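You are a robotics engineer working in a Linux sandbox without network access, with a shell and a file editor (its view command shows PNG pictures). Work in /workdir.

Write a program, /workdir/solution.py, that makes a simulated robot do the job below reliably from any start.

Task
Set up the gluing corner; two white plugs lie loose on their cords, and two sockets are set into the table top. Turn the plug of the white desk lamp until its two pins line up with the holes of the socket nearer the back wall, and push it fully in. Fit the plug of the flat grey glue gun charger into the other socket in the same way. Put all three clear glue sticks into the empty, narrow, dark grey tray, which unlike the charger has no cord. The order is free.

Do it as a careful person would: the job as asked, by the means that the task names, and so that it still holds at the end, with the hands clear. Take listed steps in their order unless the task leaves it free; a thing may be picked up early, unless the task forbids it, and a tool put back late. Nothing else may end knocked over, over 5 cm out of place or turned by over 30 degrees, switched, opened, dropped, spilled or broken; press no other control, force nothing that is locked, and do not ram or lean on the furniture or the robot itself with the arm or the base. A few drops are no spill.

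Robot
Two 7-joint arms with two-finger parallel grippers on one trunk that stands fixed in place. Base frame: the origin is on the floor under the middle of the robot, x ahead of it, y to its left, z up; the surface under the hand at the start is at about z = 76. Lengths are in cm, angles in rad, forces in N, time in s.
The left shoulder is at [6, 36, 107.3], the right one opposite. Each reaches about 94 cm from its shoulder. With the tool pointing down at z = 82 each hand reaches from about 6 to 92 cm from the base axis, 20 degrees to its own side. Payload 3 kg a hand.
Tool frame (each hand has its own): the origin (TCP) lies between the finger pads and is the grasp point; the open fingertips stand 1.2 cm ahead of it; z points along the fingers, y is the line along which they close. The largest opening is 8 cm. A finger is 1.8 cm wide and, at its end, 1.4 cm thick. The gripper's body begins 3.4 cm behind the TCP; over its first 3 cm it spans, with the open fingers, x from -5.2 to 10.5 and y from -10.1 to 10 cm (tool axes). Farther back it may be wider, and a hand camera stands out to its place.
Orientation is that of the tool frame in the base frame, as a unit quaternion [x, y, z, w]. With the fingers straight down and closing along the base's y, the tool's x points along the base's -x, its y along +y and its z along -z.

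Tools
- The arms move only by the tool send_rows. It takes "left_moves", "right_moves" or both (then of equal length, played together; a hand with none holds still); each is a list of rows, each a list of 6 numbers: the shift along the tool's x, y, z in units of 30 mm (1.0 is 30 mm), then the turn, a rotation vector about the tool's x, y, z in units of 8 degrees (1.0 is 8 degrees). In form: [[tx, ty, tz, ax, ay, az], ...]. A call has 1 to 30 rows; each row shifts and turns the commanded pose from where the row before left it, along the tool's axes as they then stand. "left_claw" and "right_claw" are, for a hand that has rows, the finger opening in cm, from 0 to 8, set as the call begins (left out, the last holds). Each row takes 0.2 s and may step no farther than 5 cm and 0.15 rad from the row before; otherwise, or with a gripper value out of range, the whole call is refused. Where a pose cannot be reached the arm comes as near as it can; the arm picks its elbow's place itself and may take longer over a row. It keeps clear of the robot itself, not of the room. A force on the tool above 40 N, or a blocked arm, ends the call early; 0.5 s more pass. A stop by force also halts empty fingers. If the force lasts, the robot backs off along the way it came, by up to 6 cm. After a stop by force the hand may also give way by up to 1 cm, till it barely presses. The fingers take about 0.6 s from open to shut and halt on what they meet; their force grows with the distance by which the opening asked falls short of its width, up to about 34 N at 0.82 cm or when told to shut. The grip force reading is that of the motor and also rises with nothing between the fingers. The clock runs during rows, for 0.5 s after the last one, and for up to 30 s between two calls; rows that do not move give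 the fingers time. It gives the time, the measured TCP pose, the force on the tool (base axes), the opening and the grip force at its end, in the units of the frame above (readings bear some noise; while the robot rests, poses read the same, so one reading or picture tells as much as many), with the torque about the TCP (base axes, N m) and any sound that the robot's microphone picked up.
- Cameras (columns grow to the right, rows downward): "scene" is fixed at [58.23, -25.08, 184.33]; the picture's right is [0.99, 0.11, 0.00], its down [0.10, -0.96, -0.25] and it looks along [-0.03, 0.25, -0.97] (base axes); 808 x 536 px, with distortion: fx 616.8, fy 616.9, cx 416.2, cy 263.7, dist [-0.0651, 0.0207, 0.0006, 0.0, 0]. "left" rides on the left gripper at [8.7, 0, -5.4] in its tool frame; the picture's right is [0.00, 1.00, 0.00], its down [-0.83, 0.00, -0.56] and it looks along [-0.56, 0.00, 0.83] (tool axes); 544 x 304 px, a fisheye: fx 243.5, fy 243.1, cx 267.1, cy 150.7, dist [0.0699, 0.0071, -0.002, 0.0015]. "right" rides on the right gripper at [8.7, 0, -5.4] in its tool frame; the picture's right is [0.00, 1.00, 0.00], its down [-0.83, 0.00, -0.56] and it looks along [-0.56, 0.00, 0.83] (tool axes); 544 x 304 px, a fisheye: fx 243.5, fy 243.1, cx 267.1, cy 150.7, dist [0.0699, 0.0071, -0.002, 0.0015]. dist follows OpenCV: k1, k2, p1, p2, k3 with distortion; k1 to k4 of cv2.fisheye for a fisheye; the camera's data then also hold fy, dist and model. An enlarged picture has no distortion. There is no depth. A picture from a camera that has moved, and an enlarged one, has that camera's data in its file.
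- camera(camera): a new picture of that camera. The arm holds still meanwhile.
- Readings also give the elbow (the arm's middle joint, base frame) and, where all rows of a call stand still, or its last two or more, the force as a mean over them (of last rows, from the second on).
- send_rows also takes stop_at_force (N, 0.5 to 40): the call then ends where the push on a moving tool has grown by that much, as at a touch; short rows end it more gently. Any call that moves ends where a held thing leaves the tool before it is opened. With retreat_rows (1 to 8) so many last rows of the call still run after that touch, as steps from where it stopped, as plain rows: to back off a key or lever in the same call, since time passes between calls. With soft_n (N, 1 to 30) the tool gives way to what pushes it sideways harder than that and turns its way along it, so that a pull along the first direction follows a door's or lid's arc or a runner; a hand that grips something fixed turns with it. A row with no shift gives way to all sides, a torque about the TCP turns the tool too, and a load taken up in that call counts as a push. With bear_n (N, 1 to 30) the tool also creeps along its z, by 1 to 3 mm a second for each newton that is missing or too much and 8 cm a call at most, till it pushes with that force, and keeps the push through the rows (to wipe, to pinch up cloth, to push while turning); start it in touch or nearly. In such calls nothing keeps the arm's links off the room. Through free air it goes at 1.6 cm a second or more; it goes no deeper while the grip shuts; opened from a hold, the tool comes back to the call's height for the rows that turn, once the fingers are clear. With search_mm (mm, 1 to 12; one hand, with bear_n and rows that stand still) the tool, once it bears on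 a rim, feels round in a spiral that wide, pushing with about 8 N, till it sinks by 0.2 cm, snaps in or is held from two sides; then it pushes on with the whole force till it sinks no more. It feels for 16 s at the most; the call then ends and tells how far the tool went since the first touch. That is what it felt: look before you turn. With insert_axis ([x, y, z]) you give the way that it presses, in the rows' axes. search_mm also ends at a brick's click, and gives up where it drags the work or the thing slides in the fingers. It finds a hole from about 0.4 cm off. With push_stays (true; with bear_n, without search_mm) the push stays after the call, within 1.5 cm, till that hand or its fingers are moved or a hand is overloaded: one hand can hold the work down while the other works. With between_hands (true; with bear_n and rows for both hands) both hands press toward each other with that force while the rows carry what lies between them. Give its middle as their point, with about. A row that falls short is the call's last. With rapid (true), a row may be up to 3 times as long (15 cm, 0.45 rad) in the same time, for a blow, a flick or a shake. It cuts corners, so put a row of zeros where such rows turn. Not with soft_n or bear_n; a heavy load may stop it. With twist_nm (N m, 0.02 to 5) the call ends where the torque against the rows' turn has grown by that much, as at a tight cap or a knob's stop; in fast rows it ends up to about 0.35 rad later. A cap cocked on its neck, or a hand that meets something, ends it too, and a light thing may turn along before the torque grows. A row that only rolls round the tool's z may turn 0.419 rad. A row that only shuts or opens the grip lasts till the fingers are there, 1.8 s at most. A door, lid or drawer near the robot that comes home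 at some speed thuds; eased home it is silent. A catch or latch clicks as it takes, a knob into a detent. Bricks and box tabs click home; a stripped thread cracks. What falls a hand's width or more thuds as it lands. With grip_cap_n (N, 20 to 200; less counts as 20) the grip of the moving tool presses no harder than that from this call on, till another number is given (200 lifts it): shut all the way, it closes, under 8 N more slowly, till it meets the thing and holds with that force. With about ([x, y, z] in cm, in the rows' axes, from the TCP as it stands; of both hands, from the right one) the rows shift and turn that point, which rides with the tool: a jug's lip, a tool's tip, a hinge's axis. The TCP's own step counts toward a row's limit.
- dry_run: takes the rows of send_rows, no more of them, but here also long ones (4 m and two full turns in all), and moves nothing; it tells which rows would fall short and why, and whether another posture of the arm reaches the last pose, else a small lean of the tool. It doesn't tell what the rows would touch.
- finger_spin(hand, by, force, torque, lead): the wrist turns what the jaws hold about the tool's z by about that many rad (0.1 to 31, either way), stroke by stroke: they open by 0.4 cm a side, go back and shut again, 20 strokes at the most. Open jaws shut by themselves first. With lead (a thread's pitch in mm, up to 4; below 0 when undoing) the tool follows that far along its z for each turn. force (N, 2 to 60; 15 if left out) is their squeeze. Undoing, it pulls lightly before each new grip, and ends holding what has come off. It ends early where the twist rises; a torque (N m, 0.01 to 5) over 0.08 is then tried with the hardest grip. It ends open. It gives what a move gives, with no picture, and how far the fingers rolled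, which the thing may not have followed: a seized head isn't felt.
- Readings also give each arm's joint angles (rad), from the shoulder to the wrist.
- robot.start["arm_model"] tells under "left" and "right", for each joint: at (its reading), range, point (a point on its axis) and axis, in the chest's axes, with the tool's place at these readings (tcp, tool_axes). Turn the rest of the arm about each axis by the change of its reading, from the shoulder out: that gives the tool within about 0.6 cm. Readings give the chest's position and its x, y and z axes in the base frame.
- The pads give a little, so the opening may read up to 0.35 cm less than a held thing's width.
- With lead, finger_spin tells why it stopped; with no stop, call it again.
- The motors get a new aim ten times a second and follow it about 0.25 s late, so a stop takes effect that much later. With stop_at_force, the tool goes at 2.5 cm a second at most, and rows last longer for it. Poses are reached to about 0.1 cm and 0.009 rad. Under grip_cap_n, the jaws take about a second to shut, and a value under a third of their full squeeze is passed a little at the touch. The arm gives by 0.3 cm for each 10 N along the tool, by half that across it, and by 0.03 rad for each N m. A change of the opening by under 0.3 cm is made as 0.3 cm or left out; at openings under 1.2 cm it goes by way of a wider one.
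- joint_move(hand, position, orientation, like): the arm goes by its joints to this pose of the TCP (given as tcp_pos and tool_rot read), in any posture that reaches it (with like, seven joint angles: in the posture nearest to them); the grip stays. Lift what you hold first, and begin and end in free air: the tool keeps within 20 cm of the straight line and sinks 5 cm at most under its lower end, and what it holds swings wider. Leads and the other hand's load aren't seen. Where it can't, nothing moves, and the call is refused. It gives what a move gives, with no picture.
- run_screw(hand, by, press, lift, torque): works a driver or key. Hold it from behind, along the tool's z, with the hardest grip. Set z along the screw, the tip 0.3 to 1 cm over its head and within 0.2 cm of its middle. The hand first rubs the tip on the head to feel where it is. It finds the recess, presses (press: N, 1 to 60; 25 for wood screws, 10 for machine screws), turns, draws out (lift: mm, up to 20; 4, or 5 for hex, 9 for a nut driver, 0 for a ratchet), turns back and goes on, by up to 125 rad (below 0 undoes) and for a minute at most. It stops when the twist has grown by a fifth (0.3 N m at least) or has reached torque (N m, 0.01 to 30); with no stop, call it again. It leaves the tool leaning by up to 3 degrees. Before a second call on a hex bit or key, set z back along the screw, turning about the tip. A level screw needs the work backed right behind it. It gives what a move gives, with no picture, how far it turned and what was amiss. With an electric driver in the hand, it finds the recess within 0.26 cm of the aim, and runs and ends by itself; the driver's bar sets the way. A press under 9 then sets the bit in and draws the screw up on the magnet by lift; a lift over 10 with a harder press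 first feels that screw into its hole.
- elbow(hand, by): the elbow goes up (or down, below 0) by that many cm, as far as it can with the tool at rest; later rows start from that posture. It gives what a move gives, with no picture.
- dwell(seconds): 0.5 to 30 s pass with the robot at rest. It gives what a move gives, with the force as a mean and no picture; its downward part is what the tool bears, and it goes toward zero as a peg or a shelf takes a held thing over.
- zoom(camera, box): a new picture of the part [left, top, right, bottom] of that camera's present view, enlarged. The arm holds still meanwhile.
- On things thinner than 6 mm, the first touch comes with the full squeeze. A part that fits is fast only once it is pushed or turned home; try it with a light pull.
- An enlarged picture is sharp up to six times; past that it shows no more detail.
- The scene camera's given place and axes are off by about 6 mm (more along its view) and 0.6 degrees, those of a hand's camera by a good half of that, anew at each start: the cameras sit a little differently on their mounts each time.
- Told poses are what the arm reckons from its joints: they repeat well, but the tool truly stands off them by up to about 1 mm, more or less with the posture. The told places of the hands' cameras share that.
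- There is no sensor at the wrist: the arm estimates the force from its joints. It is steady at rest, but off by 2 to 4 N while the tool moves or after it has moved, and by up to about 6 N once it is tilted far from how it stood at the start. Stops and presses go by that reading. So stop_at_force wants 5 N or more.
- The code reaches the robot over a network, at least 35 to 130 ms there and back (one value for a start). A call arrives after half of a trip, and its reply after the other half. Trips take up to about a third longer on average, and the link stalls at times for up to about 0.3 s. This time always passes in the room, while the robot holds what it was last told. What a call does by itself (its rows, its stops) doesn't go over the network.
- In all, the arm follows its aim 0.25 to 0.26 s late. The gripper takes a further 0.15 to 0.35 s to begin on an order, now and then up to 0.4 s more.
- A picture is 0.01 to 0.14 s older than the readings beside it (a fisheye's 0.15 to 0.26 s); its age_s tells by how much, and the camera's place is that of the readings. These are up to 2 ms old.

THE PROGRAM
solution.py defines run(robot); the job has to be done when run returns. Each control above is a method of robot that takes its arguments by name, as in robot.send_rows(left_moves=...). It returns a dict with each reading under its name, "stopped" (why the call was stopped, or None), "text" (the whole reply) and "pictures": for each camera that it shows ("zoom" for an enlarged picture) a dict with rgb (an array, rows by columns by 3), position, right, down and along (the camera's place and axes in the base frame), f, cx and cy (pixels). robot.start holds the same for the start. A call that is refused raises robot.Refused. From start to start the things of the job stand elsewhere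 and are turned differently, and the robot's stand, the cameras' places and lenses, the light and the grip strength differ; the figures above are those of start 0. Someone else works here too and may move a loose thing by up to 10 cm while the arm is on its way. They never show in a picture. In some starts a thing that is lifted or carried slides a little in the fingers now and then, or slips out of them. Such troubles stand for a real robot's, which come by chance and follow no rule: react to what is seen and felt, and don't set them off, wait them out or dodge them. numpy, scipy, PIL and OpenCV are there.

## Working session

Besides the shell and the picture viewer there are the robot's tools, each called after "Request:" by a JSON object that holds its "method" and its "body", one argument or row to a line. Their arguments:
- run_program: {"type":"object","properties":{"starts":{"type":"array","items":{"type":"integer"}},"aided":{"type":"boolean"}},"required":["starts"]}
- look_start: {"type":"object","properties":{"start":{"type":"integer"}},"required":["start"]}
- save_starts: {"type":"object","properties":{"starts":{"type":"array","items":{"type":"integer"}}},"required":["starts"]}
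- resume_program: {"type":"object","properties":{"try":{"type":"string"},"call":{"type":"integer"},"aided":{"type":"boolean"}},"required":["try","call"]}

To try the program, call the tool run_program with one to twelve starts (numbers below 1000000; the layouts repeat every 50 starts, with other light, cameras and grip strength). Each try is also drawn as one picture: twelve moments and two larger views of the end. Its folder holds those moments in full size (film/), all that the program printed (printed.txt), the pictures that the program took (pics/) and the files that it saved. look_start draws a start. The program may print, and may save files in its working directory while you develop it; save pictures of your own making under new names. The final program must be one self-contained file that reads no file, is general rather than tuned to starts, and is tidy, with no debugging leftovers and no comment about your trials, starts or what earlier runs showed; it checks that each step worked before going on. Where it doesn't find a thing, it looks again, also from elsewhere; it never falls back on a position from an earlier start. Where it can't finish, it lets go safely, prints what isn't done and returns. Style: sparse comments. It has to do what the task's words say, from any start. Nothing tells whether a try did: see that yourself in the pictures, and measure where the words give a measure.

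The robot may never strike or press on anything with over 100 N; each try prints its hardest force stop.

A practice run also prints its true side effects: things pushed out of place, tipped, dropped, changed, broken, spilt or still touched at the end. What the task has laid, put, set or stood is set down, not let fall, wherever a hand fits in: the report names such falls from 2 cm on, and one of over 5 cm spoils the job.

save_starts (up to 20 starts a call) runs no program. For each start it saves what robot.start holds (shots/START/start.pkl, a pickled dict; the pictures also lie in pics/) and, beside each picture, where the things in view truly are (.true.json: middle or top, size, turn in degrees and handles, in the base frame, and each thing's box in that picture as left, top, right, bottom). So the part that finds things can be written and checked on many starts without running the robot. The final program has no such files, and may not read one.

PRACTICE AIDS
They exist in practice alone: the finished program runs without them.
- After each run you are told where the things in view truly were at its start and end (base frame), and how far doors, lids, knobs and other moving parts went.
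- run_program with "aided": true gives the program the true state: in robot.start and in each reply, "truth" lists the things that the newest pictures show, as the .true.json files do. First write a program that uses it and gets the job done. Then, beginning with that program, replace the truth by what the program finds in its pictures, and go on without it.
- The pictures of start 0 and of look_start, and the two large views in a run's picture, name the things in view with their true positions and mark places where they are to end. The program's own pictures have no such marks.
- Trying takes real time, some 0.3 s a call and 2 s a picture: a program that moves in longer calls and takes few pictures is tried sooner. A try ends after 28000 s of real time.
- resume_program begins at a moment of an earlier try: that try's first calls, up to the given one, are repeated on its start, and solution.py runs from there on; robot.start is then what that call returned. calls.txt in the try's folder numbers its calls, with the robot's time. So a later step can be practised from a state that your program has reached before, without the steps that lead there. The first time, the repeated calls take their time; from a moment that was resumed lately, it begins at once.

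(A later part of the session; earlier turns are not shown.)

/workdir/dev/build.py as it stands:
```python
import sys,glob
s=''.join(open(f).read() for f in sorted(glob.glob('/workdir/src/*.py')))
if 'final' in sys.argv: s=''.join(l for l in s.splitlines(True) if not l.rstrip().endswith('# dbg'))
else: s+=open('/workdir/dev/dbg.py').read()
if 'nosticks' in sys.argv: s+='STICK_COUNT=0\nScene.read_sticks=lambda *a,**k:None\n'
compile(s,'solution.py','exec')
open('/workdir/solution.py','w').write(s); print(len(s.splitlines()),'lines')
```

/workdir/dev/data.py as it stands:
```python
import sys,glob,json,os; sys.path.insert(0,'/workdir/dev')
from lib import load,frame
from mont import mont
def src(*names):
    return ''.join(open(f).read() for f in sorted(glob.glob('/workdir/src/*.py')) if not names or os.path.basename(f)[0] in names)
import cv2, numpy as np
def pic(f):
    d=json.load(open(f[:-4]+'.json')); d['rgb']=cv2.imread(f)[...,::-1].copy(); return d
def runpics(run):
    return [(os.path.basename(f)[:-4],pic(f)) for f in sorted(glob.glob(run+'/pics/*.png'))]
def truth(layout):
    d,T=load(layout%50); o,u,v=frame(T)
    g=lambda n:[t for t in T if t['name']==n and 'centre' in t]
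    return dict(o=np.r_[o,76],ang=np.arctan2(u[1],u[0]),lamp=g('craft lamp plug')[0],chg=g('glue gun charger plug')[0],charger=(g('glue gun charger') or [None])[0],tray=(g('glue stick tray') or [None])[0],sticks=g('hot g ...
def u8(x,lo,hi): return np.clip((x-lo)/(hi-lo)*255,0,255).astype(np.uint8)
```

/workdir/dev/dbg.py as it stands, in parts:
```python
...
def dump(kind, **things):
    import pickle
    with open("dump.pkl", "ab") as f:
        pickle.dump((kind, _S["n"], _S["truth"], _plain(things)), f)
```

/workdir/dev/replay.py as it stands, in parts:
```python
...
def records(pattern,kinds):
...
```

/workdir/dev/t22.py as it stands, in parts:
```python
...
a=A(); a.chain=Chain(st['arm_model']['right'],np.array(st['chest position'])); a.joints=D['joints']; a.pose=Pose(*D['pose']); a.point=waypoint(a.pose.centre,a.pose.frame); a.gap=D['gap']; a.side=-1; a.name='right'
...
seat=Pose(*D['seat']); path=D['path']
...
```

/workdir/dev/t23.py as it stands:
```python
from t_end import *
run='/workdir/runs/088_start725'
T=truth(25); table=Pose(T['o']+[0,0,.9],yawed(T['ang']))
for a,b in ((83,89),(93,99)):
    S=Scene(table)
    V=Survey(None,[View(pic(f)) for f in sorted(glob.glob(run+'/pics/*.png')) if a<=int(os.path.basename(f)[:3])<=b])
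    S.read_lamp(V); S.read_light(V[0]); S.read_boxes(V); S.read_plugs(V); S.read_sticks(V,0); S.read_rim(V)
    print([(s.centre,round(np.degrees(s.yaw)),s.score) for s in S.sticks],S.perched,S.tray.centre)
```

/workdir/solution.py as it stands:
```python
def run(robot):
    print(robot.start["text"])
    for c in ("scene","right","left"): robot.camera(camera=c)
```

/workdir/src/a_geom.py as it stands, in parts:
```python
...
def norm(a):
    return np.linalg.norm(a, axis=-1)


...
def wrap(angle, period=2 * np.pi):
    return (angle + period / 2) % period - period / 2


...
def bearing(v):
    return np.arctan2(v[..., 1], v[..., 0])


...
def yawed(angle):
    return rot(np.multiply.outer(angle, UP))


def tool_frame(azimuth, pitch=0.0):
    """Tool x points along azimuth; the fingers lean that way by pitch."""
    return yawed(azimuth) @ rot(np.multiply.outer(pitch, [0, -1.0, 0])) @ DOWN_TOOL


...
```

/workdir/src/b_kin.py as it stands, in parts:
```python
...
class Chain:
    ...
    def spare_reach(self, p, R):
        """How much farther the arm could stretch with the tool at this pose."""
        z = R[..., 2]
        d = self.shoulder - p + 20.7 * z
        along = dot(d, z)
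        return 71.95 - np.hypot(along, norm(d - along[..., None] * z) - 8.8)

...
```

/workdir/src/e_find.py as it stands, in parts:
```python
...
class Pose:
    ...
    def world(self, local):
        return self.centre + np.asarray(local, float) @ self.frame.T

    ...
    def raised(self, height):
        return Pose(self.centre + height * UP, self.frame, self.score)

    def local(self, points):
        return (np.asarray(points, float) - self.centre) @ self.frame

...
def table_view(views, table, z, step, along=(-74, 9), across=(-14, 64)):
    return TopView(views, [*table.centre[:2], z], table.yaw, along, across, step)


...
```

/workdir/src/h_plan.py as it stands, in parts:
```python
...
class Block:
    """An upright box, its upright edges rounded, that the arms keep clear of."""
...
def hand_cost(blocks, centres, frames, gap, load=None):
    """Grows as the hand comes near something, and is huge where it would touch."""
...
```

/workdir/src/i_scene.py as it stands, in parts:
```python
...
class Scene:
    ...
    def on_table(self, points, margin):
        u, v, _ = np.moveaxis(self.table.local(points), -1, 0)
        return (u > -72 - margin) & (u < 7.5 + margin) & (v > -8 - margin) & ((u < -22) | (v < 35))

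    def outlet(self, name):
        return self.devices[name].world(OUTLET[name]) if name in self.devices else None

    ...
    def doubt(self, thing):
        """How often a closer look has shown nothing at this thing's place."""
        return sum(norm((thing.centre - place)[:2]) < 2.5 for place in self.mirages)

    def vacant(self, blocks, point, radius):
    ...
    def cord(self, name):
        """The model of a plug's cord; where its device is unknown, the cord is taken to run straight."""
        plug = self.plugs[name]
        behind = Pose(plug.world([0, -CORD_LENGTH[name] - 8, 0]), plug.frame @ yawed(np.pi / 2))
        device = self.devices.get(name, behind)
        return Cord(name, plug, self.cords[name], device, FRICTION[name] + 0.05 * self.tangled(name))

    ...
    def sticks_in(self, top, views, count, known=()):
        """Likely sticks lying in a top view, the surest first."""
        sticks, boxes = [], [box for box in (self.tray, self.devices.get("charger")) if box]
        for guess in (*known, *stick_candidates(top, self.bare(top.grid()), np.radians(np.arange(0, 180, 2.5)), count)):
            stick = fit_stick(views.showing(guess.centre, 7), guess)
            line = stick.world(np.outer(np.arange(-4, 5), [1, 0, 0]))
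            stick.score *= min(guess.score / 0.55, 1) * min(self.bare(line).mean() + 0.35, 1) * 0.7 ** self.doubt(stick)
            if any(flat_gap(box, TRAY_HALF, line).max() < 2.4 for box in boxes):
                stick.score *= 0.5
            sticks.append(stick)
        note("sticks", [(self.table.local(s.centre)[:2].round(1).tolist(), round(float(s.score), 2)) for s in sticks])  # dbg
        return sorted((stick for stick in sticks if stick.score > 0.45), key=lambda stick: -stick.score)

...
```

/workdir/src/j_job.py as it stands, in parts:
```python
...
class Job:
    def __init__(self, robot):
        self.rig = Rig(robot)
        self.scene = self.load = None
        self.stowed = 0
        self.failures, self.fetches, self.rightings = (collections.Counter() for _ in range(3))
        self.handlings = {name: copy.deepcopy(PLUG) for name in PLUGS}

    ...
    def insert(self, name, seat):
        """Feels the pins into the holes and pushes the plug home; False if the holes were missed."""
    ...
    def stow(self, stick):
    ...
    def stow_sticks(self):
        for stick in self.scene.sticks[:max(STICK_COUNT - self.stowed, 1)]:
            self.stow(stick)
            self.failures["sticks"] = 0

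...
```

```bash
cd /workdir && sed -n '/^class Scene/,/def blocks/p' src/i_scene.py; sed -n '/^def stick_candidates/,/^def stick_overhang/p' src/e_find.py; cat >> dev/t23.py <<'E'
    if a==83:
        top=table_view(V,table,76.35,0.08,(-82,-55),(-12,68)); im=top.rgb[...,::-1].astype(float); m=np.median(im)
        cv2.imwrite('a.png',np.rot90(np.clip((im-m)*2*120/m+140,0,255).astype(np.uint8)))
        print([table.local(s.centre) for s in S.sticks])
R=[]
for i in range(50):
    T=truth(i); table=Pose(T['o']+[0,0,.9],yawed(T['ang']))
    for s in T['sticks']:
        p=table.local(np.array(s['centre'])); R.append((p[0],p[1],i,s['centre'][0],s['centre'][1],(s['yaw']-np.degrees(T['ang']))%180))
print(np.array(sorted(R)[:8]))
E
cd dev && OMP_NUM_THREADS=1 python3 t23.py
```

```text
class Scene:
    """What is known of the table: its frame lies at the far socket, x toward the wall."""

    def __init__(self, table):
        self.place(table)
        self.tray = self.perched = None
        self.devices, self.plugs, self.cords, self.sticks = {}, {}, {}, []
        self.homes, self.mirages, self.jams, self.bumps = {}, [], [], []
        self.unlit, self.told_apart = None, False

    def place(self, table):
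        self.table = table
        self.sockets = {"lamp": table, "charger": Pose(table.world([-SOCKET_SPACING, 0, 0]), table.frame)}

    def seated(self, name):
        return name in self.homes and self.plugs.get(name) is self.homes[name]

    def moved(self, name, plug):
        """Notes where a hand left a plug; the light charger follows its cord and has to be found anew."""
        self.plugs[name] = self.homes.get(name, plug)
        if name == "charger":
            self.devices.pop(name, None)

    def area(self):
        """Points spread over the part of the table where the work lies."""
        u, v = np.meshgrid(np.arange(-76, 9, 2.0), np.arange(-12, 63, 2.0))
        return self.table.world(np.stack([u, v, 0 * u], -1)[(u < -24) | (v < 35)])

    def on_table(self, points, margin):
        u, v, _ = np.moveaxis(self.table.local(points), -1, 0)
        return (u > -72 - margin) & (u < 7.5 + margin) & (v > -8 - margin) & ((u < -22) | (v < 35))

    def outlet(self, name):
        return self.devices[name].world(OUTLET[name]) if name in self.devices else None

    def charger_gap(self, points):
        return flat_gap(self.devices["charger"], CHARGER_HALF, points).min() if "charger" in self.devices else np.inf

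    def cord_gap(self, name, points, stages=1):
        """Level distance of points from a cord and its plug, taken at so many stages of the way to the socket."""
        if name not in self.plugs:
            return np.full(points.shape[:-1], np.inf)
        way = np.linspace(self.plugs[name].centre, self.sockets[name].centre, stages)
        return cKDTree(np.concatenate([way, self.cords[name]])[:, :2]).query(points[..., :2])[0]

    def tangled(self, name):
        return self.cord_gap(OTHER[name], np.array([self.plugs[name].centre, *self.cords[name]])).min() < 1

    def blocks(self, *without):
def stick_candidates(top, free, angles, count):
    """Faint straight marks that are as long as a glue stick and end there."""
    fine, weight = faint_marks(top, free)
    if not weight.any():
        return []
    noise = np.median(np.abs(fine[weight > 0]))
    height, width = fine.shape
    size = int(np.hypot(height, width))
    cells = lambda cm: int(round(cm / top.step))
    across = lambda image: cv2.blur(image, (1, cells(0.55) * 2 + 1))
    maps = []
    for angle in angles:
        warp = cv2.getRotationMatrix2D((width / 2, height / 2), np.degrees(angle - top.angle), 1)
        warp[:, 2] += (size - np.array([width, height])) / 2
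        piece, valid = (cv2.blur(cv2.warpAffine(image, warp, (size, size)), (cells(1.0) * 2 + 1, 1))
                        for image in (fine, weight))
        inner, known = ([np.roll(image, cells(at), 1) for at in (-4, -2, 0, 2, 4)] for image in (piece, valid))
        mean, share = sum(inner) / np.maximum(sum(known), 3), across(sum(known) / 5)
        power = across(mean * mean)
        misfit = across(sum((part - mean * w) ** 2 for part, w in zip(inner, known))) / 5
        beyond = sum(np.abs(across(np.roll(piece, cells(at), 1) * mean)) for at in (-6.4, 6.4))
        beside = np.minimum(np.roll(power, cells(1.3), 0), np.roll(power, -cells(1.3), 0))
        value = (power - misfit - beyond) / (power + 2 * beside + noise ** 2 + (power / 0.04) ** 2 + 1e-9)
        value *= power / (cv2.dilate(power, np.ones((cells(2), 1))) + 1e-12) * np.minimum(share + 0.1, 1)
        maps.append(cv2.warpAffine(value, warp, (width, height), flags=cv2.WARP_INVERSE_MAP | 1) * free)
    found = []
    for stick in peaks(top, np.array(maps), angles, 1.2, 4 * count):
        if all(segment_gap(stick, other) > 1.0 for other in found):
            found.append(stick)
    return found[:count]


def segment_gap(a, b):
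    """Mean distance of one stick's middle part from another stick's line."""
    local = b.local(a.world(np.outer((-2, 0, 2), [1, 0, 0])))
    return box_distance(local[:, :2], np.array([STICK_HALF, 0])).mean()


def fit_stick(view, guess):
    """Refines a stick's place; the score tells how crisp and how well bounded its mark is."""
    step = 0.05
    top = TopView([view], guess.centre, guess.yaw, (-9, 9.01), (-3, 3.01), step)
    fine, weight = faint_marks(top, top.seen)
    along, across = np.arange(-180, 181) * step, np.arange(-40, 41) * step

    def strip(image, slope):
        px = np.stack(np.broadcast_arrays(along + 9, across[:, None] + 3 + slope * along), -1)
        return sample(image, px / step)

    def profile(patch, valid, span):
        return (patch * valid)[:, span].sum(1) / (valid[:, span].sum(1) + 10)

    middle, core = np.abs(along) < 4, np.abs(across) < 1.0
    slope = max(np.linspace(-0.08, 0.08, 33),
                key=lambda s: norm(np.diff(profile(strip(fine, s), strip(weight, s), middle))[core[1:]]))
    patch, valid = strip(fine, slope), strip(weight, slope)
    shape = profile(patch, valid, middle)
    crisp = shape - ndimage.gaussian_filter1d(shape, 0.1 / step)
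    energy = ndimage.uniform_filter1d(crisp ** 2, int(0.9 / step))
    offset = across[(ndimage.gaussian_filter1d(energy, 4) * core).argmax()]
    near = np.abs(across - offset) < 0.6
    presence = crisp[near] @ patch[near] / (crisp[near] @ shape[near] + 1e-12)
    evidence = np.clip(presence - 0.5, -0.6, 0.6) * valid[near].mean(0) ** 2
    fit = ndimage.uniform_filter1d(evidence, int(2 * STICK_HALF / step) + 1, mode="constant")
    shift = along[(fit - 0.001 * along ** 2 - (np.abs(along) > 2)).argmax()]
    inside = np.abs(along - shift) < STICK_HALF
    ends = np.abs(np.abs(along - shift) - STICK_HALF - 1.5) < 1.2
    known = valid[near].mean(0) ** 2
    bounded = (evidence[inside].sum() / (known[inside].sum() + 1)
               - (evidence + 0.5 * known)[ends].sum() / (known[ends].sum() + 1))
    floor = np.median(np.abs(crisp[np.abs(across - offset) > 0.9])) + 1e-4
    yellow = strip(np.log((top.rgb[..., 1] + 6) / (top.rgb[..., 2] + 6)), slope)
    sides = [(np.abs(across - offset - s) < 0.3)[:, None] & inside & (valid > 0.9) for s in (-1, 1)]
    border = abs(np.median(yellow[sides[0]]) - np.median(yellow[sides[1]])) if min(map(np.sum, sides)) > 500 else 0
    score = min(crisp[near].std() / floor / 7, shape[near].std() / 0.01, bounded / 0.35, 0.02 / (border + 1e-6), 1)
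    return Pose(guess.world([shift, offset + slope * shift, 0]), guess.frame @ yawed(slope), score)


def stick_overhang(looks, tray, way):
[(array([ 20.  , -29.72,  76.35]), 88, np.float32(0.98364943)), (array([22.9 , 33.51, 76.35]), 88, np.float32(0.6148896))] None [40.2  -6.68 77.  ]
[array([-72.55,  -2.6 ,  -0.55]), array([-72.25,  60.7 ,  -0.55])]
[(array([22.88, 33.61, 76.35]), 86, np.float32(0.70594954)), (array([ 41.05, -10.67,  76.35]), 18, 0.5), (array([38.91, -3.04, 76.35]), 18, np.float32(0.45114228))] None [40.17 -6.66 77.  ]
[[-71.53  22.88   8.    48.2   19.    90.99]
 [-70.43  37.08  37.    58.7   36.5  108.63]
 [-70.29  52.72   3.    72.2   40.5  117.66]
 [-70.18  -4.22  21.    21.9  -20.    95.42]
 [-70.    29.68  38.    53.5   28.9   60.34]
 [-69.37  26.11  35.    47.2   18.5  140.46]
 [-69.31  25.38  31.    27.     1.1  147.13]
 [-68.91  40.48  19.    55.8   29.4  142.75]]
```

View /workdir/dev/a.png

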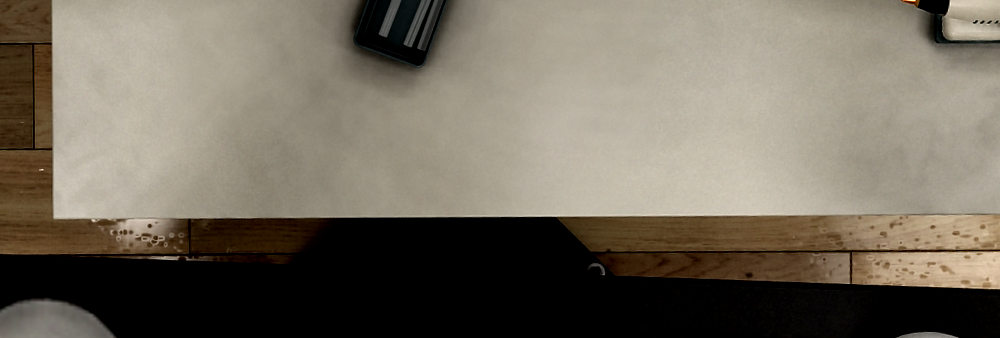

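```bash
cd /workdir && python3 - <<'E'
import sys; sys.path.insert(0,'dev'); from ed import *
sub(I,'''                stick.score *= 0.5
''','''                stick.score *= 0.5
            elif not self.on_table(stick.centre, 0):
                stick.score *= 0.7
''')
sub(I,'''        return sum(norm((thing.centre - place)[:2]) < 2.5 for place in self.mirages)
''','''        return visits(self.mirages, thing)
''')
sub(I,'''class Scene:
''','''def visits(places, thing):
    return sum(norm((thing.centre - place)[:2]) < 2.5 for place in places)


class Scene:
''')
sub(J,'''        for stick in self.scene.sticks[:max(STICK_COUNT - self.stowed, 1)]:
            self.stow(stick)
''','''        sticks = sorted(self.scene.sticks, key=lambda stick: -stick.score * 0.8 ** visits(self.tried, stick))
        for stick in sticks[:max(STICK_COUNT - self.stowed, 1)]:
            self.tried.append(stick.centre)
            self.stow(stick)
''')
sub(J,'''        self.stowed = 0
''','''        self.stowed, self.tried = 0, []
''')
E
cat > dev/t24.py <<'E'
exec(open('/workdir/dev/t22.py').read().split("for b in blocks: print")[0])
blocks=blocks[:-1]+[Block(seat.raised(0.6),(-1.8,-2.8,-3),PLUG_HALF,0.5)]
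for x,y,z in ((-3.4,0.1,77.4),(-3.8,0.1,77.4),(-4.2,0.1,77.4),(-4.7,0.1,77.2),(-5.3,-0.1,77.0),(-6,-.4,76.8),(-7,-.8,76.6)):
    p=np.r_[seat.world([x,y,0])[:2],z]
    az,le=(q.ravel() for q in np.meshgrid(np.radians(np.arange(0,360,5)),np.radians(np.arange(20,56,4))))
    f=tool_frame(az,le); c=p-f@[-0.9,0,1.2]
    sp=a.chain.spare_reach(c,f); hc=hand_cost(blocks,c,f,0.0); k=np.where(hc<BLOCKED,sp,-9).argmax(); k2=sp.argmax()
    print(x,'free: %.2f az %.0f lean %.0f'%(sp[k],np.degrees(az[k]),np.degrees(le[k])),' any: %.2f az %.0f lean %.0f cost %.1f'%(sp[k2],np.degrees(az[k2]),np.degrees(le[k2]),hc[k2]))
for i in (1,5,18,20,32): T=truth(i); print(i,norm((T['o']-a.chain.shoulder)[:2]),np.degrees(bearing(T['o']-a.chain.shoulder)-T['ang']))
E
python3 dev/t24.py
```

```text
[ 94.7 -23.9  78.1] -88.79999999999998 outlet [-17.19  -3.76  -1.5 ] [  6.   -36.02 107.31]
-3.4 free: -0.56 az 335 lean 52  any: 0.34 az 20 lean 52 cost 91.6
-3.8 free: 0.03 az 345 lean 52  any: 0.28 az 0 lean 52 cost 70.5
-4.2 free: 0.13 az 350 lean 52  any: 0.22 az 0 lean 52 cost 60.1
-4.7 free: 0.08 az 0 lean 52  any: 0.08 az 0 lean 52 cost 1.3
-5.3 free: 0.11 az 0 lean 52  any: 0.11 az 0 lean 52 cost 0.5
-6 free: 0.22 az 0 lean 52  any: 0.22 az 0 lean 52 cost 0.2
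-7 free: 0.35 az 0 lean 52  any: 0.35 az 0 lean 52 cost 0.7
1 88.30099886184753 41.54112900217983
5 90.46576368991752 9.899525691301672
18 81.33196419612648 40.07582096867936
20 89.53780430633756 6.367764107439332
32 89.6635957342778 14.664090126436307
```

```bash
cd /workdir/dev && cat > t25.py <<'E'
from t_end import *
seen={}
for run in sorted(glob.glob('/workdir/runs/0[4-7]*_start*'))[::-1]:
    l=int(run.split('start')[-1])%50
    if l in seen or not os.path.exists(run+'/dump.pkl') or not os.path.exists(run+'/log.txt'): continue
    if not os.path.exists(run+'/pics/001_scene.png'): continue
    r=next(records(os.path.basename(run),['survey']),None)
    if r is None or 'lamp' not in r.scene.plugs: continue
    S=r.scene; c=S.cord('lamp'); seen[l]=1
    if c.folded:
        p=S.plugs['lamp']; print(l,r.run,'wound %.0f'%np.degrees(c.wound),'len',len(S.cords['lamp'])*.5,S.table.local(p.centre)[:2],'yaw %.0f'%np.degrees(wrap(p.yaw-S.table.yaw)),'reach %.1f'%norm((S.table.centre-[6,-36,0])[:2]), S.outlet('lamp') is not None and S.table.local(S.outlet('lamp'))[:2])
print(sorted(set(range(50))-set(seen)))
E
OMP_NUM_THREADS=1 timeout 500 python3 t25.py
```

```text
5 079_start655 wound -94 len 21.0 [-8.55  3.92] yaw -106 reach 90.5 [-3.82 17.  ]
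1 078_start701 wound -70 len 20.0 [-7.48 10.06] yaw -138 reach 88.2 [-3.86 17.  ]
18 075_start668 wound 8 len 9.0 [-23.83  15.83] yaw 84 reach 81.4 [-5.6  16.55]
11 075_start661 wound 72 len 19.0 [ 0.27 12.9 ] yaw 154 reach 82.5 [-3.77 16.8 ]
2 075_start652 wound -4 len 21.0 [0.28 7.81] yaw -152 reach 85.8 [-3.97 17.2 ]
25 071_start675 wound -67 len 18.0 [-4.88 11.43] yaw -124 reach 86.8 [-3.79 17.19]
19 071_start669 wound 180 len 20.0 [-9.    6.85] yaw -29 reach 78.8 [-3.35 17.19]
12 071_start662 wound -144 len 15.5 [-5.05 12.69] yaw -52 reach 90.3 [-3.75 17.19]
6 071_start656 wound -21 len 14.0 [-8.08  2.89] yaw -179 reach 84.4 [-3.19 16.79]
20 066_start620 wound -40 len 18.0 [-7.69  3.19] yaw -157 reach 89.6 [-3.65 16.8 ]
26 063_start626 wound -116 len 20.0 [-5.95 10.93] yaw -85 reach 81.6 [-3.66 17.  ]
16 063_start616 wound -177 len 20.5 [-19.26  13.43] yaw -81 reach 84.6 [-3.7 16.8]
[]
```

```bash
cd /workdir && python3 dev/build.py final && awk 'length>120' solution.py | head -3; python3 -m pyflakes solution.py 2>/dev/null | head; cd dev && OMP_NUM_THREADS=1 python3 t23.py | head -3; cd .. && cp solution.py dev/solution_final_090.py
```

```text
2741 lines
[(array([ 20.  , -29.72,  76.35]), 88, np.float32(0.6885546))] None [40.2  -6.68 77.  ]
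[array([-72.55,  -2.6 ,  -0.55])]
[(array([ 41.05, -10.67,  76.35]), 18, 0.5), (array([22.88, 33.61, 76.35]), 86, np.float32(0.49416468)), (array([38.91, -3.04, 76.35]), 18, np.float32(0.45114228))] None [40.17 -6.66 77.  ]
```

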